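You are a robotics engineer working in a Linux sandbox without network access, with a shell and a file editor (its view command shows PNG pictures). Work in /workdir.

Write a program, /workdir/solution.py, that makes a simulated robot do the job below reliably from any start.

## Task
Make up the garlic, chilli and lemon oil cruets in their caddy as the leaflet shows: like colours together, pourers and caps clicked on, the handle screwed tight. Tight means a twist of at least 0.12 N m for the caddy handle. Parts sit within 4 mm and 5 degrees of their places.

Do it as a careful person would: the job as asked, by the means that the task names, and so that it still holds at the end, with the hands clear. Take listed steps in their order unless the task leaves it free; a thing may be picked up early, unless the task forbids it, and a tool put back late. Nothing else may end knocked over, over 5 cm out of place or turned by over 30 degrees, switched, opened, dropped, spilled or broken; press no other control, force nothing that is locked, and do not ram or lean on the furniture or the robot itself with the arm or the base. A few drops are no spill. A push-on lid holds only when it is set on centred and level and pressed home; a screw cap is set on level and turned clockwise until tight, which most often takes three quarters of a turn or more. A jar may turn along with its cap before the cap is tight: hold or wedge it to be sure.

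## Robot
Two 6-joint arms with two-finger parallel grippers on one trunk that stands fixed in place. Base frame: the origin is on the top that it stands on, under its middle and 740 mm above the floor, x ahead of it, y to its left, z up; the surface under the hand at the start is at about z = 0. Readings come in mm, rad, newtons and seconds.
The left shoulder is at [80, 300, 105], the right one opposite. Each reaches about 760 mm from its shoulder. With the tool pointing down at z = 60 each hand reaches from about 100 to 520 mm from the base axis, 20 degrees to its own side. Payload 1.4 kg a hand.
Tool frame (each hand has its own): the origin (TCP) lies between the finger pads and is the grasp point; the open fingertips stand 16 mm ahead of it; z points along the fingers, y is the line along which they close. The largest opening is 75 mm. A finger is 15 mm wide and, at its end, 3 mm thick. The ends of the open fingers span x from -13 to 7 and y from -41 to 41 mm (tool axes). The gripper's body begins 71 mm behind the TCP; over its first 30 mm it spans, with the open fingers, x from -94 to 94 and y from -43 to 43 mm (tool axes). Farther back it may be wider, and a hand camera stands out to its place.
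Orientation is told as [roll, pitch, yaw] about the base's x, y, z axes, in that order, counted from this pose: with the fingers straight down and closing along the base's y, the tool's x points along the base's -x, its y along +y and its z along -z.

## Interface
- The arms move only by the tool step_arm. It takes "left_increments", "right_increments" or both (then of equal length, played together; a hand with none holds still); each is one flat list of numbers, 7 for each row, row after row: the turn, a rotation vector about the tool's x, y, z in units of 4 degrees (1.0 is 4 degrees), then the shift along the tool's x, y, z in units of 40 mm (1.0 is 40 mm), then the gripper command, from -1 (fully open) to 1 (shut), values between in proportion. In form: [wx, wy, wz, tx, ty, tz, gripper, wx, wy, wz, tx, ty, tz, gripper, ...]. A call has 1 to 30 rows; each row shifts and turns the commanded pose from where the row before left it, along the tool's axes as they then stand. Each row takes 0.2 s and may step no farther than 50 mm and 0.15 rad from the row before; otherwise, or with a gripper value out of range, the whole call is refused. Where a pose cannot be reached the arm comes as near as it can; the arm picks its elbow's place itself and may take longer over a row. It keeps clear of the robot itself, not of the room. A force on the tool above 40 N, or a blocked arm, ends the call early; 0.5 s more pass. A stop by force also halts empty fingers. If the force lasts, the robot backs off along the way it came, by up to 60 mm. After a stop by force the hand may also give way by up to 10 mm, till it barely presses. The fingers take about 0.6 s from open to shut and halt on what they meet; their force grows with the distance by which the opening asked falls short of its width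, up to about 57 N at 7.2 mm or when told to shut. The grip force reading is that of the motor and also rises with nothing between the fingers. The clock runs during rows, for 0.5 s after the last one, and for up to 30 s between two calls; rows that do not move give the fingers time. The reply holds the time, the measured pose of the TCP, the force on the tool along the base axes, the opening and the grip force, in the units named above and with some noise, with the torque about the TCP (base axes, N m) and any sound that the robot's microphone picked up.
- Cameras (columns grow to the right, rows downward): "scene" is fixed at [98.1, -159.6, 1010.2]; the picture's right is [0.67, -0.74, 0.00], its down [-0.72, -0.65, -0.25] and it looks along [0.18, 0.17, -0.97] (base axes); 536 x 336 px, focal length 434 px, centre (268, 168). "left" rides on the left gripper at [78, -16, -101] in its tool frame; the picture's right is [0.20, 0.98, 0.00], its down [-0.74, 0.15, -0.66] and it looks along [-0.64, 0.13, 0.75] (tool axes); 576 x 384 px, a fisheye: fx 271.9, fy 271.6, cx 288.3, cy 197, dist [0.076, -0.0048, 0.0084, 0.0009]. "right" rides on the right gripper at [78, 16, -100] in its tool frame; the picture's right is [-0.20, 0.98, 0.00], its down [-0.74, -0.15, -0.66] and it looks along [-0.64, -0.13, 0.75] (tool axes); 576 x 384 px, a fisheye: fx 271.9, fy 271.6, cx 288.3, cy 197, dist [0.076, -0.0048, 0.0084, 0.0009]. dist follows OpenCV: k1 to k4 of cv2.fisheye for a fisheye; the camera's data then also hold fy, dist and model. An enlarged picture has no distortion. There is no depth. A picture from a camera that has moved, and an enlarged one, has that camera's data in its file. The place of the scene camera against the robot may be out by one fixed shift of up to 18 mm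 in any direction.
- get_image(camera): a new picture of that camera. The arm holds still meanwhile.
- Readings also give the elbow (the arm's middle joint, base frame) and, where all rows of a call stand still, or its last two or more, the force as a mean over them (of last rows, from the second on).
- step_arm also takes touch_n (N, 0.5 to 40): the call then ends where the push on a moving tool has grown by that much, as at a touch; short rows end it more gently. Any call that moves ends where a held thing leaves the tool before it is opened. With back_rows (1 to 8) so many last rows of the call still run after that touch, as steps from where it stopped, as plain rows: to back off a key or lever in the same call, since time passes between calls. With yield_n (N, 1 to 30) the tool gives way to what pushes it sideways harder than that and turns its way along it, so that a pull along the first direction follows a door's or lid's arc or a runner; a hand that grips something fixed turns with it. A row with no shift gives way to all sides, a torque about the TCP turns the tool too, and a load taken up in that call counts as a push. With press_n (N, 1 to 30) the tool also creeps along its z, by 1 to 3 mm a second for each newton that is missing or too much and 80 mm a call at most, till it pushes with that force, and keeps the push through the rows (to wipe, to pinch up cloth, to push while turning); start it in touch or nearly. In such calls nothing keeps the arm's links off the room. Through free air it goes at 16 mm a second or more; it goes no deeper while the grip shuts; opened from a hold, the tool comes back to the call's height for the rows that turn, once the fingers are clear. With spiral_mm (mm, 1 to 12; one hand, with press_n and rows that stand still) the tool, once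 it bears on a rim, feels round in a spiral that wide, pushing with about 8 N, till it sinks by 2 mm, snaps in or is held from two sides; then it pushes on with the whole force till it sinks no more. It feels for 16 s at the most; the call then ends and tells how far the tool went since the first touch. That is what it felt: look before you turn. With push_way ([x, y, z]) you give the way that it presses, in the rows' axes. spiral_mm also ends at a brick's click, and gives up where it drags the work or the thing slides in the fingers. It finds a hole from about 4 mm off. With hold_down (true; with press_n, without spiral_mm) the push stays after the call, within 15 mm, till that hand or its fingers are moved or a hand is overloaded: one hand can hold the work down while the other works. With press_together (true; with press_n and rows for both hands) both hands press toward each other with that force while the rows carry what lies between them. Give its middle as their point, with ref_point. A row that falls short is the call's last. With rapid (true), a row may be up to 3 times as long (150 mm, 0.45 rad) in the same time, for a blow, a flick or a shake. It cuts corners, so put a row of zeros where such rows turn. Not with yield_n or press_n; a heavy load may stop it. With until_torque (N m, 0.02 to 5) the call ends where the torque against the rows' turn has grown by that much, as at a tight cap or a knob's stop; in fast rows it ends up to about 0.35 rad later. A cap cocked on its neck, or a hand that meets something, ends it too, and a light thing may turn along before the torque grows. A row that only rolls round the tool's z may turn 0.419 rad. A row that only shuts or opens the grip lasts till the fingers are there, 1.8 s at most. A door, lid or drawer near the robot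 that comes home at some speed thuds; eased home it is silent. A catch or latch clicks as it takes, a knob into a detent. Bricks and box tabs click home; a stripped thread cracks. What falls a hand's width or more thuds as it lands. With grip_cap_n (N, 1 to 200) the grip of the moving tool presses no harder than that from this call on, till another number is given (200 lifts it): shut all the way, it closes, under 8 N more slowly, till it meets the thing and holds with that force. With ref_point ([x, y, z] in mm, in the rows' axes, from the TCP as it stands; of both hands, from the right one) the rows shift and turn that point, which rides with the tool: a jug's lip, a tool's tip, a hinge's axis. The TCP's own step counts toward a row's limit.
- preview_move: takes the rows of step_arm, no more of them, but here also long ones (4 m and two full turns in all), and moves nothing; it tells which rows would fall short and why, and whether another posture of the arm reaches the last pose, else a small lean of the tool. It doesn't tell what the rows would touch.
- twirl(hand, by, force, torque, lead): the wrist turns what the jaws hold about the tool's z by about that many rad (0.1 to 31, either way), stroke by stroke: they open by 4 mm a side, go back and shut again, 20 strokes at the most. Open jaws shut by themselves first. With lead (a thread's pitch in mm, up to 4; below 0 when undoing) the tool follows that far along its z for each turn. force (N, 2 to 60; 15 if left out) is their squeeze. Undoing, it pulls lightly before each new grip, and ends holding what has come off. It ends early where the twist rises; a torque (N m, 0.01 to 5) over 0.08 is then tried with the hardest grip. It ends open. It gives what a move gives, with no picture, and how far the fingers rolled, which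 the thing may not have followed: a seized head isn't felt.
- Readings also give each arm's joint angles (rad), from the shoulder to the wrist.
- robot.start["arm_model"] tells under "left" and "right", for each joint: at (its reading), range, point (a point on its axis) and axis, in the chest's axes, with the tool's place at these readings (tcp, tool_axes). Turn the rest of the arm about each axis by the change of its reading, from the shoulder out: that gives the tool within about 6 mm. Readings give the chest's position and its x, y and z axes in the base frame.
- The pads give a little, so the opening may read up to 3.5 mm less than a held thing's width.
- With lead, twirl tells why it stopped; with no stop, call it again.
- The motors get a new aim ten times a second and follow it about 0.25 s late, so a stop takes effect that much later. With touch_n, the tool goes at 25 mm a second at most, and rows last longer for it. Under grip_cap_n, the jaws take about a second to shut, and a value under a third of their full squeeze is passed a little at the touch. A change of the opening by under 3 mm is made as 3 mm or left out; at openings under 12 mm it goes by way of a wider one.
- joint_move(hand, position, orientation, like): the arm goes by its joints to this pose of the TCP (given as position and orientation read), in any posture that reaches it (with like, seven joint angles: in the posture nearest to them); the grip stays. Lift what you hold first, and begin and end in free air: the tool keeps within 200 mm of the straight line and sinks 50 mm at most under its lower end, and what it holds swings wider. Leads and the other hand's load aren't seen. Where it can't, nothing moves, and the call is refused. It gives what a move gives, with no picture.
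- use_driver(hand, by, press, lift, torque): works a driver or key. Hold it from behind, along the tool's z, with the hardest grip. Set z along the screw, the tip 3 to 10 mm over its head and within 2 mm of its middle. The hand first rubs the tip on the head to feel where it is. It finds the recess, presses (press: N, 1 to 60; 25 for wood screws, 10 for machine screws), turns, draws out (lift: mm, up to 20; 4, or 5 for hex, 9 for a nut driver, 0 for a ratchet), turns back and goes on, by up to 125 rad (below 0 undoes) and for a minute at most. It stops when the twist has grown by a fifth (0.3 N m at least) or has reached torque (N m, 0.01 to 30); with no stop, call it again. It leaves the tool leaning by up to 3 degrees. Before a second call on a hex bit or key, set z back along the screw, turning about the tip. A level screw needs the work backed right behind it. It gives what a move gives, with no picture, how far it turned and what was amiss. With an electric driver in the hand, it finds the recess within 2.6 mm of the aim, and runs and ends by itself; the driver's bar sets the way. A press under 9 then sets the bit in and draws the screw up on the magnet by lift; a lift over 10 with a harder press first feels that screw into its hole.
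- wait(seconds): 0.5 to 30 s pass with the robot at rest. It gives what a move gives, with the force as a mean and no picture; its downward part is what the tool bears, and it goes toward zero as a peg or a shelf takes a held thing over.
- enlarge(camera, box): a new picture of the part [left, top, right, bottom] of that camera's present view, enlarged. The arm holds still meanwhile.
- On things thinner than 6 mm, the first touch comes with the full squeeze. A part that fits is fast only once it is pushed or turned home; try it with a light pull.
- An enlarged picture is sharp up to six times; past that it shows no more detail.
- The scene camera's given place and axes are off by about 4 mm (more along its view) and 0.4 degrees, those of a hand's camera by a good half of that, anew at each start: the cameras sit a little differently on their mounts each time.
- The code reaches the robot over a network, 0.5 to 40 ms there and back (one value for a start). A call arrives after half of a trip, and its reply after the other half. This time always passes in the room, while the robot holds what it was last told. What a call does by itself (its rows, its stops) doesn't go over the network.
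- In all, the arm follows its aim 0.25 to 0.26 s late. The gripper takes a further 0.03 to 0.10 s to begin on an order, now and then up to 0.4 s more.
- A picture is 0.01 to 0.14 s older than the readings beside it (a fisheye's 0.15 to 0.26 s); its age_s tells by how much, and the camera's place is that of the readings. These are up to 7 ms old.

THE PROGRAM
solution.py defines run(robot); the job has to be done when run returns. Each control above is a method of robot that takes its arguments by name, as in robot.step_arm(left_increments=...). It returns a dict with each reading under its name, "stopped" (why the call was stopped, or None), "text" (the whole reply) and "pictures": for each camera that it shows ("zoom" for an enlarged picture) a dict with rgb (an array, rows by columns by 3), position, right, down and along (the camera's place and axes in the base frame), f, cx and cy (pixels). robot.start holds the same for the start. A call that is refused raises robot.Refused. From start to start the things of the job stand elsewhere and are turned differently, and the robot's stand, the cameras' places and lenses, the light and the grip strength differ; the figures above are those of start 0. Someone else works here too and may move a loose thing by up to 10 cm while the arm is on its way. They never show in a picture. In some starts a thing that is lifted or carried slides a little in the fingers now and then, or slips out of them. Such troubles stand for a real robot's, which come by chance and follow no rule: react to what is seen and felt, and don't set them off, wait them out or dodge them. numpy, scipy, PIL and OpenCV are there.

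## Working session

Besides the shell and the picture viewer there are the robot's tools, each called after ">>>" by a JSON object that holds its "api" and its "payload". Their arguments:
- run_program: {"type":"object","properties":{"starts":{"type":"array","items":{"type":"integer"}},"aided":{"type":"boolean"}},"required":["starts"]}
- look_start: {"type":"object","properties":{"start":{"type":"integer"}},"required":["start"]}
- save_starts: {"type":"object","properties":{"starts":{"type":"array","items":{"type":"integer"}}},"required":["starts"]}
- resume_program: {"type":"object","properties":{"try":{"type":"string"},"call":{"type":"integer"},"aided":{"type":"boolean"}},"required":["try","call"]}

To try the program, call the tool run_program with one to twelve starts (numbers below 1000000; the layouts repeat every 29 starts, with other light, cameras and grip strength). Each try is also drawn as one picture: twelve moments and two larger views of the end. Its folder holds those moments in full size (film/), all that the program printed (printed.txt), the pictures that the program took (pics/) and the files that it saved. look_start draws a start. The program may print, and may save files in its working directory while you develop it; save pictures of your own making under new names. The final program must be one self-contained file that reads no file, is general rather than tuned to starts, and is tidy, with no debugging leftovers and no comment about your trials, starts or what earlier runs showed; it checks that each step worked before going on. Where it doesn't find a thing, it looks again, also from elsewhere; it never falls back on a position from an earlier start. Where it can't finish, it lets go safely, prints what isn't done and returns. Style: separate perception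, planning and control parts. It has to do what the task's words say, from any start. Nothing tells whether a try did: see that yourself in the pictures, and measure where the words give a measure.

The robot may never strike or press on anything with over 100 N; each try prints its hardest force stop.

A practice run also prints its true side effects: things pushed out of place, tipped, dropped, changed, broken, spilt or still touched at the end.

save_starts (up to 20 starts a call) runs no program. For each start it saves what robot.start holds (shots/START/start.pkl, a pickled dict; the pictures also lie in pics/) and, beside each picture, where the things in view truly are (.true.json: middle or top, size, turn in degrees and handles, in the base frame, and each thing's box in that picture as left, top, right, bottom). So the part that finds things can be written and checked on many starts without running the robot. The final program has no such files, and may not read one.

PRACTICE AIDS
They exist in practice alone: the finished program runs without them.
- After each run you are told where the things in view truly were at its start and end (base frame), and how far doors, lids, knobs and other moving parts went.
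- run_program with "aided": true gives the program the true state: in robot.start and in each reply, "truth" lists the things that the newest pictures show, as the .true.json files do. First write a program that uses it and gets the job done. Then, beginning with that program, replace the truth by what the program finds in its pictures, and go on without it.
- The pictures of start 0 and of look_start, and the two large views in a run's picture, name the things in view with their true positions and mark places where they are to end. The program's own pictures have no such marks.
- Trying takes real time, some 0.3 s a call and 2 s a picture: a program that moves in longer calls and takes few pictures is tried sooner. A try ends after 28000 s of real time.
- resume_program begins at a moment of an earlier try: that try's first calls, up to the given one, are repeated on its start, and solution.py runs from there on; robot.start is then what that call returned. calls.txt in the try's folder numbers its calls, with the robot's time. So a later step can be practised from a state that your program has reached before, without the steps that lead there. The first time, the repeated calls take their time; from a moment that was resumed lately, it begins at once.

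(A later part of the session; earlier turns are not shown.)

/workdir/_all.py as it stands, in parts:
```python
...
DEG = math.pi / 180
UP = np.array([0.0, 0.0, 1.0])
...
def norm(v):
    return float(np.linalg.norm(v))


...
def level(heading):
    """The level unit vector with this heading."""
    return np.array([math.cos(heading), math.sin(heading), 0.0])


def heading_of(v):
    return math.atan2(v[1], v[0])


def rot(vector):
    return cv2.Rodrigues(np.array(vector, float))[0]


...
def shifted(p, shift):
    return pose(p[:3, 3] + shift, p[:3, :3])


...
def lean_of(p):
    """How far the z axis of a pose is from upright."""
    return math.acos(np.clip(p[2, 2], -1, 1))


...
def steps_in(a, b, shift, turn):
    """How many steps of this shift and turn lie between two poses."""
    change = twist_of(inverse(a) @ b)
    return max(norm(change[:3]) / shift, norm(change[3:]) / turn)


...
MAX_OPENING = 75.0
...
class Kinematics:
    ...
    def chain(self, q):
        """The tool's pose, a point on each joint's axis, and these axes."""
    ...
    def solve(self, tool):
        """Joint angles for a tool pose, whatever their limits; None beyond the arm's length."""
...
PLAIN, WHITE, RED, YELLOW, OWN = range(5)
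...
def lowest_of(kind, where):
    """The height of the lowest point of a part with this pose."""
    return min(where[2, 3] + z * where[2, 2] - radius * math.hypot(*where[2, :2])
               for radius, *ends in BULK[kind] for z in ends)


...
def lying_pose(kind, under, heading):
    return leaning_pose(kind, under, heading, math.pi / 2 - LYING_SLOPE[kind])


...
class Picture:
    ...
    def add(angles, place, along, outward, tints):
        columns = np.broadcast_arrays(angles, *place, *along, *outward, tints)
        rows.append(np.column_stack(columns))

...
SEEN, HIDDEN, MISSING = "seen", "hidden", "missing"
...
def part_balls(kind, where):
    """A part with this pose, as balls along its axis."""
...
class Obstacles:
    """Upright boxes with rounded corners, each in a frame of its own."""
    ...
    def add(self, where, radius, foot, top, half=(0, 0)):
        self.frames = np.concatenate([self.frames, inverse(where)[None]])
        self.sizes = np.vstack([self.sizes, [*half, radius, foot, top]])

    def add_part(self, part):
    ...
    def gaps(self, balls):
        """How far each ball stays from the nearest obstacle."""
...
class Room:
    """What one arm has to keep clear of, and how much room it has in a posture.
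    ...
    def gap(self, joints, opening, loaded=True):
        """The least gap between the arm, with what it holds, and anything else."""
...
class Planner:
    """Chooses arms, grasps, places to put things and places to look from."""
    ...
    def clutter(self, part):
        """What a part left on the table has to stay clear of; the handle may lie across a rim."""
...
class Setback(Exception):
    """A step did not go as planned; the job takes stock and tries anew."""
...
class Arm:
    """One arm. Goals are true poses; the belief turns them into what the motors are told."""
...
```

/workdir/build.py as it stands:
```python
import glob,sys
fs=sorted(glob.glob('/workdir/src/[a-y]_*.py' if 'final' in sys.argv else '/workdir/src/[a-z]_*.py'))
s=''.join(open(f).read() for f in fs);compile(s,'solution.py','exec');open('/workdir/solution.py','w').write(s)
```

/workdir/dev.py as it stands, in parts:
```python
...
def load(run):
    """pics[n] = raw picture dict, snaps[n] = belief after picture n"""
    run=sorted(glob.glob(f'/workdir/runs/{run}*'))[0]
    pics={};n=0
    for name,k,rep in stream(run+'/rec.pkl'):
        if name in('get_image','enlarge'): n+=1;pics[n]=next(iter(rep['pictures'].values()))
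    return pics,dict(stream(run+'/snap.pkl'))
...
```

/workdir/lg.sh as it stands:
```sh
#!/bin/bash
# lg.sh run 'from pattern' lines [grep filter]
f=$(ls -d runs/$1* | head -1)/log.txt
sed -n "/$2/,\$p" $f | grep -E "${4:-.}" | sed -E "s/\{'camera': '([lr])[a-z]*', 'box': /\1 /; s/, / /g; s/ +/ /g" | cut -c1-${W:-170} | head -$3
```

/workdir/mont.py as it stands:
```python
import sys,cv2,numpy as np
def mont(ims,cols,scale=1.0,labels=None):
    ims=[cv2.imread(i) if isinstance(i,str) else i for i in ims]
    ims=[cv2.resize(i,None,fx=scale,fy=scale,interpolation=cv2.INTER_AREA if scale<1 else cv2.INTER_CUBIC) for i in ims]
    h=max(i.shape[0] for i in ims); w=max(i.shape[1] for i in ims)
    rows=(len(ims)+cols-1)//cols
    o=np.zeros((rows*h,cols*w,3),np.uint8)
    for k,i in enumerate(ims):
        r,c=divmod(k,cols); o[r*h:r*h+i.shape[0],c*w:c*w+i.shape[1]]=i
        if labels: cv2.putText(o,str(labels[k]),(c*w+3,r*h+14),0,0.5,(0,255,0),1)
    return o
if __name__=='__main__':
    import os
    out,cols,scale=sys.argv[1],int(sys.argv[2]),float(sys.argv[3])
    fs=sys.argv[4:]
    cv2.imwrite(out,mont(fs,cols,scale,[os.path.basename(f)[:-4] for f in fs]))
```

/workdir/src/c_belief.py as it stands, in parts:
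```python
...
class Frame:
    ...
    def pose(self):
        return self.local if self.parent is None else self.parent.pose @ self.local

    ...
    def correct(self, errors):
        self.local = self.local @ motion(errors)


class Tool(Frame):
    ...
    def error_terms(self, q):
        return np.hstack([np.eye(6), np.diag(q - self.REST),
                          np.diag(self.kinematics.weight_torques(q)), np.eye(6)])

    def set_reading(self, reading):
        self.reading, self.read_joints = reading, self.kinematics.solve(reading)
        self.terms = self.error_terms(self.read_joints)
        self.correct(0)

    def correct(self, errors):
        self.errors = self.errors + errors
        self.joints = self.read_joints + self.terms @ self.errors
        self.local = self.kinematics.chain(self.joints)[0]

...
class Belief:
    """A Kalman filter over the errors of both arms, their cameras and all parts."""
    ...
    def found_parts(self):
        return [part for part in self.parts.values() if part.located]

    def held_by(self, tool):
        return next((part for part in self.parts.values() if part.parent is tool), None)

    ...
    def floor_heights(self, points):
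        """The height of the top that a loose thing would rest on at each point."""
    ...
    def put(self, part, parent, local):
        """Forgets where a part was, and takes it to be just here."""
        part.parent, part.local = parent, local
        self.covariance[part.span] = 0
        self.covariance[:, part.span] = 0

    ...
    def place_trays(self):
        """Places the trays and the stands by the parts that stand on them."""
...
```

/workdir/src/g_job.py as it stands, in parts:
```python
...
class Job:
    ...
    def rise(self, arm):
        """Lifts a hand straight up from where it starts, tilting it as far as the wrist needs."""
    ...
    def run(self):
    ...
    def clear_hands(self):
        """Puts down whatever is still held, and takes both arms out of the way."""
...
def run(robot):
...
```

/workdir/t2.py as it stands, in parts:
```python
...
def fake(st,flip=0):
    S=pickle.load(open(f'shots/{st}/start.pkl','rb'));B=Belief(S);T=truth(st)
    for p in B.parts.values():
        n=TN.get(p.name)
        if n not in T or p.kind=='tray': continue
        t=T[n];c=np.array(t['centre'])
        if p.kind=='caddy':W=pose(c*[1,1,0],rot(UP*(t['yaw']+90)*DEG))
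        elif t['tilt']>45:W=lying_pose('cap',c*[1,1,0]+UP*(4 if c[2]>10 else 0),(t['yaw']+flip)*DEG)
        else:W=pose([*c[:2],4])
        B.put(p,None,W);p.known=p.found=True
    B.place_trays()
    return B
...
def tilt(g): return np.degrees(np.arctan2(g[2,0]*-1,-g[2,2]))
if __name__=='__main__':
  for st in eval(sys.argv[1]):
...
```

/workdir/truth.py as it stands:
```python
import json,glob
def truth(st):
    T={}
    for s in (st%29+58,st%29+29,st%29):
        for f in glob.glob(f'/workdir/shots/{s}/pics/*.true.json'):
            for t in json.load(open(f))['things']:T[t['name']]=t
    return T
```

```bash
cd /workdir && W=170 ./lg.sh 033 "== carry" 75 '^#|==|STROKE|REL|PRINT' | cut -c1-150; echo ...; tail -42 runs/033_start225/log.txt | cut -c1-190
```

```text
== carry ['handle'] cpu 1
#509 step l n=14 t=765.6 p=[238.6 -40.9 257.8] F=[-0.79 1.91 -2.55] M=[0.01 0.01 0.02] w=26.5 
#510 PIC 1 {'camera': 'left'}
== mount_handle ['' 'handle'] cpu 3
#511 step r n=30 t=774.7 p=[150.8 -172.0 188.2] F=[0.3 1.2 1.8] M=[0.0 -0.03 -0.05] w=74.8 
#512 step r n=11 t=777.5 p=[137.7 -167.7 148.3] F=[0.19 -0.19 1.45] M=[0.03 -0.01 -0.01] w=74.7 
#513 PIC 2 {'camera': 'right'}
#514 step r n=30 t=785.6 p=[243.1 -342.6 282.8] F=[0.2 1.7 -2.9] M=[-0.01 -0.04 -0.01] w=74.8 
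#515 step r n=11 t=788.4 p=[236.7 -378.5 302.9] F=[0.22 0.64 -0.11] M=[-0.02 0.01 0.01] w=74.8 
#516 step l n=12 t=791.4 p=[233.2 -150.7 259.2] F=[0.1 1.3 -2.4] M=[0.02 0.05 -0.05] w=26.5 
STROKE [48. 24.]
STROKE [32. 12.]
#517 step l n=13 t=794.6 p=[230.6 -150.4 254.6] F=[1.29 -2.31 0.7] M=[0.02 0.01 -0.02] w=26.5 
#518 step l n=2 t=795.5 p=[229.9 -151.0 248.8] F=[0.4 -1.5 -0.5] M=[0.02 0.05 -0.02] w=26.5 
#519 step l n=2 t=796.5 p=[228.4 -152.3 253.4] F=[-1.1 3.6 -3.5] M=[-0.03 -0.02 -0.03] w=26.5 
#520 step l n=2 t=797.5 p=[228.8 -150.9 246.1] F=[0.7 -2.4 1.0] M=[0.04 0.01 0.0] w=26.5 
#521 step l n=2 t=798.5 p=[228.1 -151.4 251.6] F=[-2.3 6.5 -6.7] M=[-0.08 -0.01 0.0] w=26.5 
#522 PIC 3 l [260 0 370 110]}
 REL handle off [-0.97 -1.01 25.14] lean 0.1 sig [2.9 3.09 2.6 ] true 
#523 step r n=23 t=805.1 p=[422.8 -302.3 203.9] F=[-0.61 -0.36 -0.64] M=[0.0 0.0 0.01] w=74.8 
#524 PIC 4 {'camera': 'right'}
#525 PIC 5 r [0 24 110 134]}
 REL handle off [-1.49 -0.81 25.51] lean 0.1 sig [1.23 0.34 1.57] true 
#526 step r n=29 t=814.4 p=[145.1 -377.8 195.5] F=[0.84 0.53 0.08] M=[0.0 -0.02 -0.02] w=74.8 
#527 PIC 6 {'camera': 'right'}
#528 PIC 7 r [424 81 575 232]}
 REL handle off [-1.13 -0.99 24.96] lean 0.0 sig [0.25 0.45 0.36] true 
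#529 step l n=2 t=817.2 p=[230.5 -151.2 240.5] F=[1.6 -2.8 1.6] M=[0.0 0.03 0.03] w=26.5 
#530 step l n=2 t=818.1 p=[230.7 -151.7 247.4] F=[-1.2 0.7 -2.0] M=[-0.02 -0.01 0.01] w=26.5 
#531 step l n=2 t=819.1 p=[230.1 -151.2 238.9] F=[1.4 -2.0 0.2] M=[0.0 0.01 -0.01] w=26.5 
#532 step l n=2 t=820.0 p=[229.8 -151.2 249.6] F=[-1.6 2.1 -2.4] M=[-0.01 -0.04 -0.01] w=26.5 
#533 PIC 8 l [260 0 370 110]}
 REL handle off [ 0.97 -2.63 22.49] lean 0.5 sig [1.94 2.05 1.71] true 
#534 PIC 9 r [425 81 575 231]}
 REL handle off [ 0. -2.13 22.4 ] lean 0.4 sig [0.67 1.3 0.95] true 
#535 step r n=30 t=830.9 p=[302.2 -304.2 449.2] F=[0.5 0.9 3.6] M=[-0.03 0.08 -0.05] w=74.8 
#536 step r n=18 t=835.1 p=[309.2 -304.1 216.6] F=[0.38 -0.69 0.3] M=[0.03 -0.01 0.0] w=74.8 
#537 PIC 10 {'camera': 'right'}
#538 PIC 11 r [23 0 162 139]}
 REL handle off [-0.29 -2.64 22.55] lean 0.4 sig [0.2 0.19 0.33] true 
#539 step r n=30 t=843.7 p=[236.6 -381.2 366.0] F=[-0.4 -1.3 1.8] M=[0.03 0.02 0.04] w=74.8 
#540 step r n=8 t=845.9 p=[234.5 -382.1 305.2] F=[0.23 -0.69 1.31] M=[-0.02 0.03 0.01] w=74.8 
#541 step l n=2 t=846.8 p=[231.0 -150.6 236.8] F=[1.8 -7.5 3.3] M=[0.01 -0.07 -0.01] w=26.5 
#542 step l n=2 t=847.8 p=[230.4 -150.3 241.2] F=[-0.5 1.8 -1.8] M=[0.01 0.02 0.0] w=26.5 
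#543 step l n=2 t=848.7 p=[230.2 -150.8 235.8] F=[0.4 -2.5 0.8] M=[0.02 0.01 0.01] w=26.5 
#544 step l n=2 t=849.7 p=[230.6 -149.5 235.0] F=[0.8 -1.6 -0.2] M=[0.02 0.0 0.03] w=26.4 
#545 step l n=2 t=850.6 p=[231.0 -149.9 231.3] F=[0.7 -1.9 -0.2] M=[-0.02 0.06 0.0] w=26.4 
#546 step l n=2 t=851.6 p=[230.5 -149.8 231.2] F=[0.4 -0.5 -0.1] M=[0.14 0.07 -0.01] w=26.4 
#547 step l n=1 t=852.4 p=[230.4 -149.6 230.2] F=[-1.3 3.5 -0.3] M=[0.04 0.06 -0.01] w=26.4 
#548 step l n=1 t=853.1 p=[230.2 -150.0 229.5] F=[0.4 -0.3 6.3] M=[-0.09 -0.02 0.04] w=26.4 
#549 step l n=5 t=854.7 p=[230.6 -150.1 230.9] F=[1.2 -1.3 2.3] M=[0.19 0.1 0.02] w=26.4 
#550 step l n=20 t=859.2 p=[236.4 -148.0 232.3] F=[-2.8 2.5 -1.9] M=[-0.23 -0.28 0.04] w=26.4 
#551 step l n=2 t=860.2 p=[236.7 -148.2 233.1] F=[-0.9 2.2 -3.1] M=[-0.28 -0.31 0.01] w=26.4 
#552 step l n=2 t=861.1 p=[235.6 -147.6 232.8] F=[3.3 -5.2 6.1] M=[0.3 0.07 -0.12] w=26.4 
== release ['' 'handle' ''] cpu 18
#553 step l n=3 t=862.5 p=[236.1 -147.9 231.3] F=[1.05 -2.05 1.87] M=[0.01 -0.03 0.02] w=40.4 
#554 step l n=3 t=863.8 p=[236.6 -149.0 260.2] F=[-1.3 1.8 -1.5] M=[-0.04 -0.02 0.01] w=40.4 
== tighten ['handle'] cpu 18
#555 step l n=30 t=870.8 p=[250.4 368.5 305.1] F=[-0.2 -1.1 0.0] M=[0.01 -0.01 -0.01] w=40.4 
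#556 step l n=7 t=872.7 p=[233.3 383.3 297.6] F=[1.0 -0.67 0.99] M=[0.0 0.0 -0.03] w=40.4 
#557 step r n=19 t=877.2 p=[228.0 -155.7 278.3] F=[1.11 -0.83 0.79] M=[0.02 -0.01 0.03] w=43.8 
#558 PIC 12 {'camera': 'right'}
#559 PIC 13 r [187 0 358 171]}
#560 step r n=3 t=878.9 p=[227.3 -155.6 253.3] F=[-0.5 -0.3 -0.4] M=[-0.02 0.0 0.0] w=43.8 
#561 PIC 14 r [171 0 383 212]}
#562 step r n=3 t=880.7 p=[228.4 -154.7 234.5] F=[0.0 0.6 0.5] M=[-0.01 -0.04 -0.02] w=43.8 {'touch_n': 12} 
#563 PIC 15 r [168 5 392 229]}
STROKE [40. 56.]
#564 step r n=15 t=884.6 p=[233.2 -157.5 232.6] F=[-1.15 0.58 -1.71] M=[-0.01 -0.01 0.02] w=43.8 
== close_on ['' 'handle'] cpu 20
#565 step r n=3 t=885.9 p=[233.0 -157.5 232.7] F=[-0.26 0.44 0.1] M=[-0.02 -0.05 0.02] w=26.9 
#566 step r n=30 t=892.5 p=[225.5 -149.0 230.2] F=[2.1 -0.6 -0.4] M=[-0.17 0.19 0.0] w=26.9 {'until_torque': 0.22} 
#567 step r n=1 t=893.3 p=[225.5 -149.0 230.2] F=[1.65 0.03 -0.17] M=[-0.12 0.12 0.02] w=26.9 {'until_torque': 0.22} 
#568 wait r n=0 t=894.3 p=[225.5 -149.0 230.2] F=[1.39 -0.15 -0.25] M=[-0.09 0.1 0.0] w=26.9 {'seconds': 0.5} 
#569 step r n=3 t=895.6 p=[225.6 -148.1 230.1] F=[0.85 -0.79 -0.54] M=[-0.02 -0.01 -0.02] w=39.9 
...
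#688 wait r n=0 t=1180.5 p=[224.8, -153.4, 230.7] F=[0.62, -1.03, -0.03] M=[0.08, 0.05, 0.23] w=26.4 {'seconds': 0.5}  
#689 wait r n=0 t=1181.6 p=[224.8, -153.4, 230.7] F=[0.47, -1.02, 0.33] M=[0.08, 0.06, 0.21] w=26.4 {'seconds': 0.5}  
== release ['', 'handle'] cpu 22
#690 step r n=3 t=1182.9 p=[226.0, -153.1, 230.6] F=[0.11, -0.77, -0.67] M=[0.04, 0.01, 0.04] w=40.4   
#691 step r n=3 t=1184.1 p=[226.6, -153.3, 254.7] F=[-0.8, 0.1, -1.9] M=[0.03, 0.04, 0.01] w=40.4   
#692 step r n=21 t=1189.3 p=[265.4, -233.1, 259.5] F=[0.31, 0.35, 1.35] M=[0.02, 0.06, 0.03] w=75.0   
#693 PIC 16 {'camera': 'right'}
     caddy hidden m0.75 t0.9 s2 v0.26 b3.8; d [0. 0. 0.] at [ 229.6 -157.8   15.7] lean 0.3 
     red pourer seen m0.82 t0.8 s0 v0.79 b3.3; d [-0.09 -0.23 -1.38] at [ 276.9 -135.3  146.9] lean 0.3 
     yellow pourer seen m0.89 t0.8 s4 v0.86 b2.0; d [-0.79  2.37  1.46] at [ 187.3 -126.8  147.8] lean 0.5 
     yellow infuser hidden m0.38 t1.0 s0 v0.16 b0.4; m0.51 t1.0 s11 v0.20 b4.8; d [0. 0. 0.] at [ 187.  -125.9   94.6] lean 0.5 
     red cruet hidden m0.31 t0.0 s0 v0.25 b0.3; m0.30 t0.0 s0 v0.24 b5.7; d [0. 0. 0.] at [ 275.5 -138.    71.8] lean 0.3 
     yellow cruet seen m0.54 t0.6 s0 v0.71 b0.3; m0.57 t0.6 s0 v0.71 b4.8; d [ 0.02  0.18 -0.04] at [ 186.6 -126.7   72.4] lean 0.4 
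     red cap seen m0.93 t1.0 s1 v0.71 b0.2; d [ 0.14 -0.11  0.02] at [ 276.3 -138.   171.3] lean 0.3 
     yellow cap seen m0.76 t1.0 s0 v1.00 b0.2; d [-0.08 -0.04  0.13] at [ 187.6 -127.   172.8] lean 0.4 
     white pourer seen m0.85 t0.7 s0 v0.86 b0.3; d [-0.11 -0.04  0.11] at [ 223.4 -209.   147.5] lean 0.4 
     white cruet seen m0.51 t0.2 s0 v0.21 b0.2; m0.51 t0.2 s0 v0.20 b6.1; d [ 0.04  0.05 -0.03] at [ 222.8 -209.    72.2] lean 0.5 
     white cap seen m0.67 t0.6 s0 v1.00 b0.2; m0.68 t0.6 s0 v1.00 b6.0; d [ 0.01 -0.02  0.02] at [ 223.6 -209.   171.8] lean 0.4 
     handle seen m0.86 t1.0 s0 v0.39 b0.6; d [0.14 0.02 0.02] at [ 228.7 -158.   124.8] lean 0.4 
#694 step r n=13 t=1194.1 p=[264.1, -303.5, 178.1] F=[-0.11, 0.3, 0.3] M=[0.01, 0.03, 0.0] w=75.0   
#695 PIC 17 {'camera': 'right'}
     caddy seen m0.72 t0.8 s0 v0.35 b2.8; d [-1.31 -0.52 -0.36] at [ 227.9 -158.1   15.7] lean 0.3 
     red pourer seen m0.83 t0.8 s0 v0.44 b0.5; d [-0.32  0.06  0.31] at [ 275.7 -138.1  146.9] lean 0.3 
     white pourer seen m0.90 t0.8 s2 v0.89 b0.3; d [-0.38 -0.09 -0.03] at [ 222.7 -209.2  147.5] lean 0.4 
     white infuser hidden m0.46 t1.0 s0 v0.17 b0.3; m0.56 t1.0 s7 v0.17 b6.1; d [0. 0. 0.] at [ 222.8 -208.5   94.3] lean 0.8 
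     white cruet seen m0.66 t0.4 s0 v0.69 b0.1; m0.65 t0.5 s0 v0.69 b6.3; d [-0.02 -0.05  0.04] at [ 222.  -209.2   72.2] lean 0.6 
     white cap seen m0.73 t1.1 s1 v0.75 b0.1; d [-0.11  0.05 -0.01] at [ 222.8 -209.1  171.8] lean 0.4 
     handle seen m0.71 t1.0 s0 v0.45 b0.2; d [-0.01  0.14 -0.12] at [ 227.9 -158.   124.7] lean 0.4 
     tray seen m0.89 t1.0 s0 v0.61 b1.6; d [-0.7  -0.4  -0.05] at [ 312.  -421.7    5. ] lean 0.2 
#696 step r n=12 t=1198.2 p=[362.2, -248.9, 159.2] F=[-0.92, -0.67, -0.16] M=[-0.03, 0.02, 0.01] w=75.0   
#697 PIC 18 {'camera': 'right'}
     caddy seen m0.67 t0.5 s1 v0.37 b2.7; m0.69 t0.5 s0 v0.37 b6.1; d [-0.48  0.58 -0.03] at [ 227.1 -157.9   15.7] lean 0.3 
     red pourer seen m0.87 t0.8 s0 v0.41 b0.5; d [-0.05  0.07 -0.14] at [ 275.  -137.9  146.9] lean 0.3 
     red infuser hidden m0.49 t1.0 s1 v0.18 b0.3; m0.56 t1.0 s0 v0.18 b4.8; d [0. 0. 0.] at [ 275.3 -137.3   93.6] lean 0.7 
     red cruet seen m0.54 t0.5 s0 v0.71 b0.2; m0.54 t0.5 s0 v0.71 b4.9; d [-0.02 -0.   -0.  ] at [ 274.5 -138.    71.8] lean 0.3 
     white pourer seen m0.69 t0.2 s0 v0.30 b0.2; m0.69 t0.2 s0 v0.30 b6.2; d [-0.13 -0.04  0.06] at [ 222.5 -209.   147.5] lean 0.4 
     white cruet seen m0.72 t0.5 s0 v0.36 b0.2; d [ 0.08 -0.06  0.01] at [ 221.9 -209.    72.2] lean 0.5 
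     handle seen m0.65 t1.0 s1 v0.15 b0.2; m0.73 t1.0 s1 v0.15 b4.8; d [-0.11 -0.19  0.08] at [ 227.6 -158.1  124.8] lean 0.3 
#698 step l n=3 t=1200.5 p=[233.2, 384.1, 297.5] F=[-0.02, -0.01, -0.15] M=[0.0, 0.01, -0.02] w=52.4   
#699 step r n=3 t=1201.7 p=[362.2, -248.8, 159.2] F=[-0.24, -0.27, 0.0] M=[-0.03, 0.03, -0.05] w=75.0   
#700 step r n=23 t=1206.9 p=[241.3, -379.3, 304.8] F=[0.65, 0.75, -0.52] M=[-0.03, -0.01, 0.0] w=75.0   
PRINT #700 calls 700 pics 18 cpu 26
```

View /workdir/runs/033_start225/film.png

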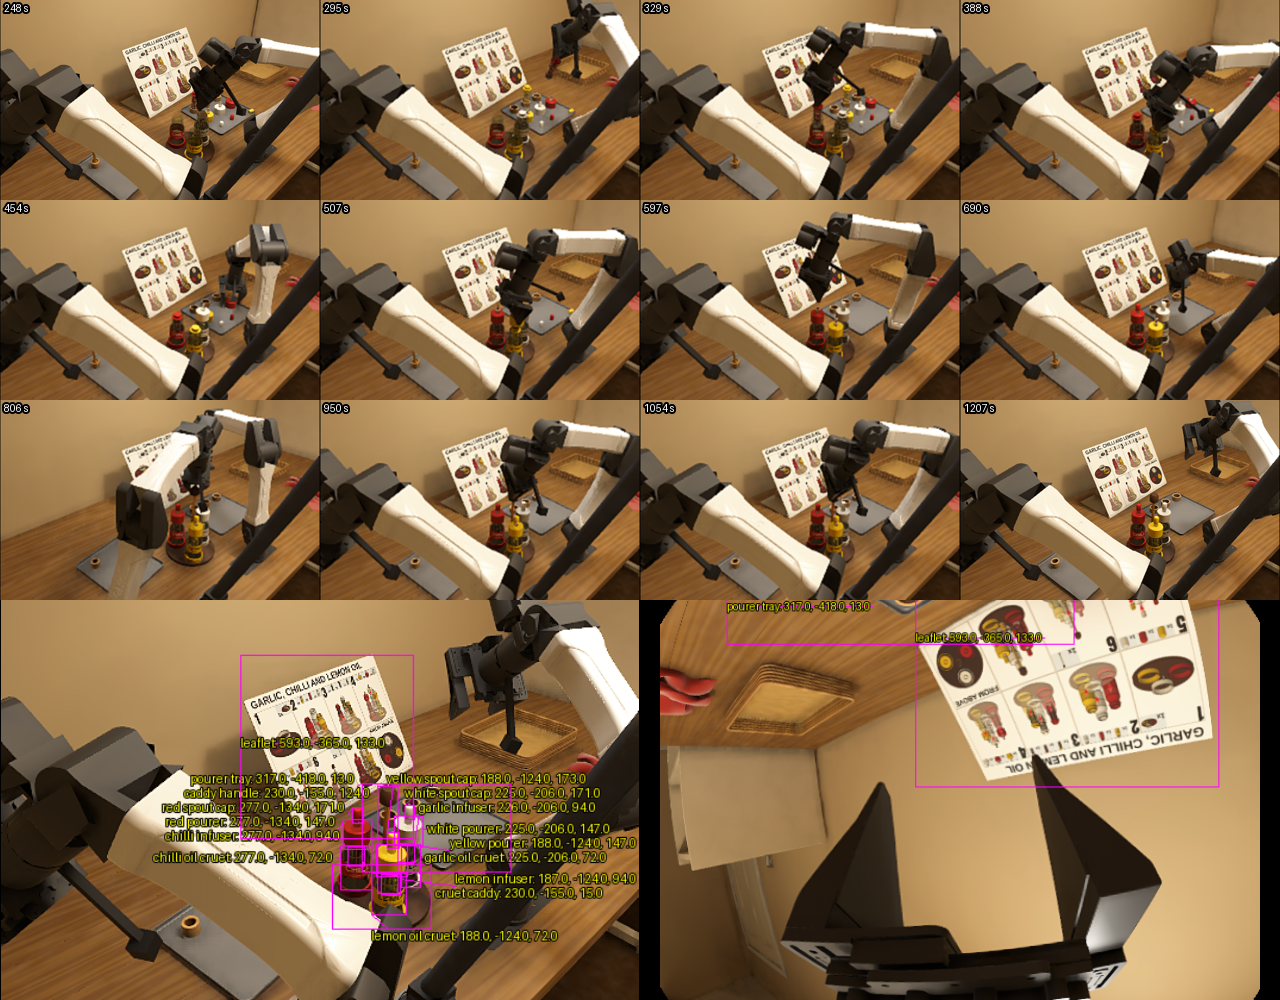

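```bash
cd /workdir && grep -n "yellow cap" runs/033_start225/log.txt | cut -c1-170 | head; echo; grep -n "yellow cap" runs/032_start225/log.txt | tail -5 | cut -c1-170; W=150 ./lg.sh 032 "== insert \['', 'yellow cap'\]" 45 '^#|==|REL|PRINT' | tail -22; sed -n 488,496p runs/032_start225/calls.txt; sed -n 488,496p runs/033_start225/calls.txt
```

```text
12:== make_up ['yellow cap'] cpu 1
23:     yellow cap seen m0.69 t1.0 s1 v1.00 b0.3; m0.86 t1.0 s0 v1.00 b4.4; d [ 0.08 -3.08  0.07] at [ 188.5 -131.6  171.9] lean 0.4 
40:     yellow cap seen m0.62 t1.0 s1 v1.00 b0.2; m0.84 t1.0 s0 v1.00 b4.4; d [0.43 2.14 0.04] at [ 188.9 -127.4  172.4] lean 0.4 
147:     yellow cap seen m0.83 t1.0 s3 v0.56 b0.5; d [0.14 0.79 0.39] at [ 187.4 -128.8  172.7] lean 0.4 
312:     yellow cap seen m0.76 t1.0 s0 v1.00 b0.2; d [-0.08 -0.04  0.13] at [ 187.6 -127.   172.8] lean 0.4 

738:== release ['', 'yellow cap'] cpu 95
745:     yellow cap seen m0.80 t1.0 s0 v1.00 b0.3; d [0.05 0.04 0.21] at [ 188.4 -128.6  171.9] lean 0.4 
746:    REL yellow cap off [0.04 0.03 0.19] lean 0.0 sig [0.18 0.13 0.22] true 
780:     yellow cap seen m0.90 t1.0 s1 v1.00 b0.3; d [-0.11  0.04  0.34] at [ 188.2 -128.6  172.1] lean 0.4 
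797:     yellow cap seen m0.75 t1.0 s33 v0.81 b2.8; m0.87 t1.0 s0 v0.94 b5.1; d [ 3.26  2.14 -0.02] at [ 192.  -123.2  172.1] lean 0.4 
#496 PIC 85 r [190 17 374 201]}
 REL yellow cap off [0.04 0.03 0.19] lean 0.0 sig [0.18 0.13 0.22] true 
== make_up ['handle'] cpu 96
== pick ['handle'] cpu 96
#497 step r n=26 t=749.7 p=[234.9 -379.0 306.4] F=[-0.46 -0.14 -1.1] M=[0.02 -0.01 0.03] w=27.8 
#498 step l n=17 t=753.8 p=[378.6 145.3 257.9] F=[-0.48 0.56 -0.63] M=[0.01 0.04 0.02] w=44.0 
#499 PIC 86 {'camera': 'left'}
#500 PIC 87 l [213 0 382 169]}
#501 step l n=2 t=755.3 p=[379.8 143.4 256.5] F=[-1.5 0.9 -0.3] M=[0.02 0.03 -0.03] w=44.0 
#502 step l n=3 t=756.4 p=[381.5 143.7 232.2] F=[1.1 -1.1 1.7] M=[-0.02 0.0 0.01] w=44.0 
#503 PIC 88 l [188 0 396 208]}
#504 step l n=3 t=758.2 p=[380.2 144.3 214.3] F=[0.0 -0.2 0.7] M=[-0.03 0.03 -0.01] w=44.0 {'touch_n': 12} 
#505 step l n=2 t=759.2 p=[380.7 145.0 214.4] F=[-0.1 0.0 -0.1] M=[0.02 0.03 0.01] w=44.0 
#506 PIC 89 l [177 3 397 223]}
== close_on ['' 'handle'] cpu 97
#507 step l n=3 t=760.8 p=[380.5 144.9 214.5] F=[0.57 -0.19 0.75] M=[0.01 -0.01 -0.03] w=26.6 
#508 step l n=4 t=762.1 p=[379.0 146.1 240.0] F=[-1.5 0.8 -2.0] M=[-0.01 -0.01 -0.04] w=26.6 
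== carry ['handle'] cpu 97
#509 step l n=14 t=765.7 p=[238.2 -41.0 258.7] F=[0.11 0.95 -1.04] M=[0.04 0.06 0.02] w=26.6 
#510 PIC 90 {'camera': 'left'}
== mount_handle ['' 'handle'] cpu 98
#511 step r n=30 t=774.3 p=[150.1 -171.3 189.6] F=[1.4 0.2 1.9] M=[-0.07 0.02 -0.04] w=74.7 
488 735.5 s step_arm
489 736.4 s step_arm
490 737.2 s step_arm
491 737.9 s step_arm
492 738.7 s step_arm
493 740.2 s step_arm
494 741.6 s step_arm
495 742.8 s step_arm
496 742.8 s enlarge
488 734.8 s step_arm
489 735.7 s step_arm
490 736.5 s step_arm
491 737.2 s step_arm
492 738.0 s step_arm
493 739.5 s step_arm
494 740.9 s step_arm
495 742.0 s step_arm
496 742.1 s enlarge
```

```bash
cd /workdir && cat > mock.py <<'E'
"""Offline dry run: true belief, fake arms and eyes. usage: mock.py 'seeds' p_drop p_move"""
from dev import *
import traceback, builtins
from t2 import fake
W = {}
def note(*a): W['log'].append(' '.join(str(x) for x in a))
def true_pose(p): return W['moved'].get(p, p.pose)
def send(self, changes, still=1, opening=None, **o):
    tool, rng, job = self.tool, W['rng'], W['job']; at = tool.reading; W['calls'] += 1
    if opening is not None: self.asked = float(np.clip(opening, 0, MAX_OPENING))
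    held = self.belief.held_by(tool)
    if W.get('caught') and held and held.kind == 'handle' and len(changes) < 5 and opening is None: return None
    room = Room(self.belief, self.side, [W['part']] if W.get('part') else []) if len(changes) else None
    worst = 99
    for i, c in enumerate(changes):
        if steps_in(pose(), c, 50, .15) > 1: raise Setback('REFUSED row too long')
        q = tool.kinematics.solve(at @ c); low, high = tool.kinematics.limits.T
        if q is None or min((q - low).min(), (high - q).min()) < -.5 * DEG:
            note('  LIMIT', W['stage'], None if q is None else np.degrees(np.minimum(q - low, high - q)).round()); break
        at = at @ c
        if i % 2 or i == len(changes) - 1:
            tq = q + tool.error_terms(q) @ tool.errors
            b, tool.barred = tool.barred, []
            worst = min(worst, room.gap(tq, tool.opening, len(changes) > 6 and W['stage'] == 'travel')); tool.barred = b
    if worst < -1: note('  HIT %.0f' % worst, W['stage'], W['part'].name, self.side)
    if len(changes):
        n = shifted(at, rng.normal(size=3) * [.3, .3, .7])
        if tool.kinematics.solve(n) is not None: at = n
    tool.set_reading(at)
    p = W.get('closing') or held
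    tool.opening = max(self.asked, p.grip - 1.5) if p is not None and p not in W['moved'] else self.asked
    if held and held not in W['moved'] and len(changes) > 3 and not held.fast and rng.random() < W['drop']:
        throw(held, 'DROP', rng.random() < (.8 if held.kind == 'cruet' else .25) and held.kind not in ('handle', 'infuser'), 90); tool.opening = self.asked
    return None
def throw(p, why, upright, reach):
    B, rng = W['job'].belief, W['rng']; things = W['job'].planner.clutter(p); things.add(pose(), 55, 0, 1000)
    for _ in range(300):
        spot = p.middle * [1, 1, 0] + rng.uniform(0 if why == 'DROP' else 30, reach) * level(rng.uniform(0, 7))
        spot[2] = B.floor_heights(spot[None])[0]
        if why == 'MOVE' and abs(spot[2] - lowest_of(p.kind, p.pose)) > 2: continue
        w = pose(spot) if upright else lying_pose(p.kind, spot, rng.uniform(0, 7))
        t = things
        if spot[2] > 0:
            t = Obstacles(); [t.add_part(o) for o in B.found_parts() if o is not p]
            if 100 < norm((spot - B.cruet_tray)[:2]) < 160: continue
        if t.gaps(part_balls(p.kind, w)).min() > (1 if why == 'DROP' else 12):
            W['moved'][p] = w; note(' ', why, p.name, spot.round(), 'up' if upright else 'lying %.0f' % (heading_of(w[:3, 2]) / DEG)); return
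Arm.send = send
def press(self, point, most):
    if most > 10 and W['rng'].random() > .04: self.clicks += 1
Arm.press = press
_swing = Arm.swing
def swing(self, axis, angle, push=0., **o):
    W['stage'] = 'swing'; r = _swing(self, axis, angle, 0, **o); W['stage'] = ''
    if push: W['caught'] = W['rng'].random() > .1
    return r
Arm.swing = swing
Arm.twist = lambda self, count=1: .5 * (W['job'].screwed > 8 * math.pi)
class FV:
    def __init__(s, arm): s.tool, s.belief = arm.tool, arm.belief
    def follow(s, p):
        if p in W['moved']: return MISSING
        if not p.held and p.kind != 'tray':
            c = s.belief.covariance; c[p.span] *= .1; c[:, p.span] *= .1
        return SEEN
    def follow_fingers(s): return True
    def reconsider(s, p): return False
    def colour_shown(s, p): return PLAIN
    def find(s, p, *a):
        w = true_pose(p); W['moved'].pop(p, None); s.belief.put(p, None, w); p.found = True; return True
Arm.look = lambda self, focus=None: FV(self)
Belief.doubt_of_reach = lambda *a: 1 + 3 * (W['rng'].random() < .15)
Belief.doubt_of_fit = lambda b, p: .3 + (W['rng'].random() < (.6 if p.kind in ('handle', 'infuser') else .2))
Belief.doubt_arm = lambda *a: None
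Belief.let_drift = lambda *a: None
def wrapj(name, before, after=None):
    f = getattr(Job, name)
    def g(job, *a, **k):
        before(job, *a)
        try: return f(job, *a, **k)
        finally:
            if after: after(job, *a)
    setattr(Job, name, g)
wrapj('close_on', lambda j, arm, p: W.update(closing=p), lambda j, arm, p: W.update(closing=None))
wrapj('travel', lambda *a: W.update(stage='travel'), lambda *a: W.update(stage=''))
wrapj('release', lambda *a: W.update(caught=False))
def begin(job, p):
    W['part'] = p
    if not p.seated and p.kind != 'infuser' and p.kind != 'handle' and p.parent is None and W['rng'].random() < W['move']: throw(p, 'MOVE', p.upright, 100)
wrapj('make_up', begin)
_np = Planner.next_pick
def next_pick(pl, p):
    t = time.time(); r = _np(pl, p)
    if r is None or r.rests is not None or time.time() - t > 10: note('  plan', p.name, '%.0fs' % (time.time() - t), r and (r.side, round(r.cost, 1), r.gap, r.rests and round(lean_of(r.rests[0].pose) / DEG)))
    return r
Planner.next_pick = next_pick
def one(seed, drop, move):
    global print
    rng = np.random.default_rng(seed); st = seed % 29
    class R: start = pickle.load(open(f'shots/{st}/start.pkl', 'rb')); Refused = ZeroDivisionError
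    W.clear(); W.update(rng=rng, log=[], moved={}, drop=drop, move=move, calls=0, stage='')
    job = Job(R); B = job.belief; F = fake(st, 90)
    off = pose(rng.normal(size=3) * [5, 5, 0], rot(UP * rng.normal() * .01))
    for k, p in F.parts.items():
        if p.found and p.kind in ('caddy', *Job.ORDER): q = B.parts[k]; B.put(q, None, off @ p.pose); q.known = q.found = True; job.sightings[q] = 2
    B.place_trays(); W['job'] = job; W['part'] = B.caddy
    for t in B.tools.values(): t.correct(np.r_[rng.normal(size=18) * t.SIGMAS[:18] * .7, np.zeros(6)])
    B.covariance *= 1e-4
    job.survey = lambda: [job.rise(a) for a in job.arms.values()]
    print = lambda *a: note('  >', *a); t = time.time(); res = 'ok'
    try: job.run()
    except (Unfinished, Setback) as why: res = 'FAIL %s' % why
    except Exception: res = 'CRASH ' + traceback.format_exc()[-700:]
    try: job.clear_hands()
    except Exception: res += ' CRASH2 ' + traceback.format_exc()[-500:]
    print = builtins.print
    out = [(k, len(list(g))) for k, g in itertools.groupby(W['log'])]
    print(seed, 'L%d' % st, res, 'calls', W['calls'], '%.0fs' % (time.time() - t), *['\n' + k + (' x%d' % n) * (n > 1) for k, n in out[:40]], flush=True)
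    return job
if __name__ == '__main__':
    for seed in eval(sys.argv[1]): one(seed, float(sys.argv[2]), float(sys.argv[3]))
E
echo '{}' > cfg.json; python3 build.py; export OMP_NUM_THREADS=1 OPENBLAS_NUM_THREADS=1; timeout 500 python3 mock.py "[22,0,1]" 0 0.1
```

```text
Trying again: the left hand meets something
Trying again: REFUSED row too long
Trying again: REFUSED row too long
Trying again: REFUSED row too long
Trying again: REFUSED row too long
Trying again: REFUSED row too long
Trying again: REFUSED row too long
Trying again: REFUSED row too long
Trying again: REFUSED row too long
Trying again: REFUSED row too long
Trying again: REFUSED row too long
Trying again: REFUSED row too long
Trying again: REFUSED row too long
Trying again: REFUSED row too long
Trying again: REFUSED row too long
Trying again: REFUSED row too long
Trying again: REFUSED row too long
Trying again: REFUSED row too long
Trying again: REFUSED row too long
Trying again: REFUSED row too long
Trying again: REFUSED row too long
Trying again: REFUSED row too long
Trying again: REFUSED row too long
22 L22 FAIL the yellow cruet will not go to its place calls 78 6s 
  HIT -70  yellow cruet left
Trying again: the left hand meets something
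Trying again: REFUSED row too long
Trying again: REFUSED row too long
Trying again: REFUSED row too long
Trying again: REFUSED row too long
Trying again: REFUSED row too long
Trying again: REFUSED row too long
Trying again: REFUSED row too long
Trying again: REFUSED row too long
Trying again: REFUSED row too long
Trying again: REFUSED row too long
Trying again: REFUSED row too long
Trying again: REFUSED row too long
Trying again: REFUSED row too long
Trying again: REFUSED row too long
Trying again: REFUSED row too long
Trying again: REFUSED row too long
Trying again: REFUSED row too long
Trying again: REFUSED row too long
Trying again: REFUSED row too long
Trying again: REFUSED row too long
Trying again: REFUSED row too long
Trying again: REFUSED row too long
0 L0 FAIL the red cruet will not go to its place calls 66 8s 
  HIT -21  red cruet left
Trying again: the left hand meets something
Trying again: REFUSED row too long
Trying again: REFUSED row too long
Trying again: REFUSED row too long
Trying again: REFUSED row too long
Trying again: REFUSED row too long
Trying again: REFUSED row too long
Trying again: REFUSED row too long
Trying again: REFUSED row too long
Trying again: REFUSED row too long
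Trying again: REFUSED row too long
Trying again: REFUSED row too long
Trying again: REFUSED row too long
Trying again: REFUSED row too long
Trying again: REFUSED row too long
Trying again: REFUSED row too long
Trying again: REFUSED row too long
Trying again: REFUSED row too long
Trying again: REFUSED row too long
Trying again: REFUSED row too long
Trying again: REFUSED row too long
Trying again: REFUSED row too long
Trying again: REFUSED row too long
1 L1 FAIL the red cruet will not go to its place calls 60 10s 
  LIMIT  None x2
```

```bash
cd /workdir && python3 - <<'E'
s=open('mock.py').read()
s=s.replace("    tool.set_reading(at)\n","    tool.set_reading(tool.kinematics.chain(tool.kinematics.solve(at))[0])\n")
s=s.replace("    global print\n","").replace("    print = lambda *a","    dev.print = lambda *a").replace("    print = builtins.print\n","").replace("import traceback, builtins","import traceback, dev")
open('mock.py','w').write(s)
E
export OMP_NUM_THREADS=1 OPENBLAS_NUM_THREADS=1; timeout 500 python3 mock.py "[22,0,1]" 0 0.1
```

```text
22 L22 ok calls 394 82s 
  MOVE red cap [ 268. -406.    4.] up 
  > Trying again: the red cap is not where it was 
  plan yellow cap 27s ('right', np.float64(10.7), 3.0, 90) 
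  plan yellow cap 3s ('right', np.float64(4.1), 3.0, 0) 
  > Trying again: a pose is out of reach
0 L0 ok calls 379 127s 
  MOVE yellow cap [ 340. -265.    0.] lying 2 
  plan yellow cap 37s ('right', np.float64(3.0), 3.0, 90) 
  > Trying again: the yellow cap is not where it was 
  plan yellow cap 37s ('right', np.float64(2.1), 3.0, 90) 
  plan yellow cap 5s ('right', np.float64(2.8), 3.0, 0)
1 L1 ok calls 384 50s 
  plan yellow cap 3s ('left', np.float64(8.2), 3.0, 0) 
  > Trying again: the handle has not caught its thread 
  LIMIT  [148.  79.  86.  -1.  55.  53.]
```

```bash
cd /workdir && python3 - <<'E'
s=open('mock.py').read()
s=s.replace("dev.print = lambda *a: note('  >', *a)","dev.print = lambda *a: note('  >', W['part'].name + ':', a[-1], '@', '/'.join(f.name for f in traceback.extract_tb(a[-1].__traceback__)[2:] if f.name != 'g'))")
s=s.replace("note('  LIMIT', W['stage'],","note('  LIMIT', W['part'].name, '/'.join(f.name for f in traceback.extract_stack()[-7:-2] if f.name != 'g'),")
s=s.replace("note('  HIT %.0f' % worst, W['stage'],","note('  HIT %.0f' % worst, '/'.join(f.name for f in traceback.extract_stack()[-7:-2] if f.name != 'g'),")
s=s.replace("round(r.cost, 1)","float(round(r.cost, 1))")
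open('mock.py','w').write(s)
E
export OMP_NUM_THREADS=1 OPENBLAS_NUM_THREADS=1; nohup nice python3 mock.py "range(29,87)" 0.0 0.1 > mock1.log 2>&1 &
sleep 1
```

```text
(no output)
```

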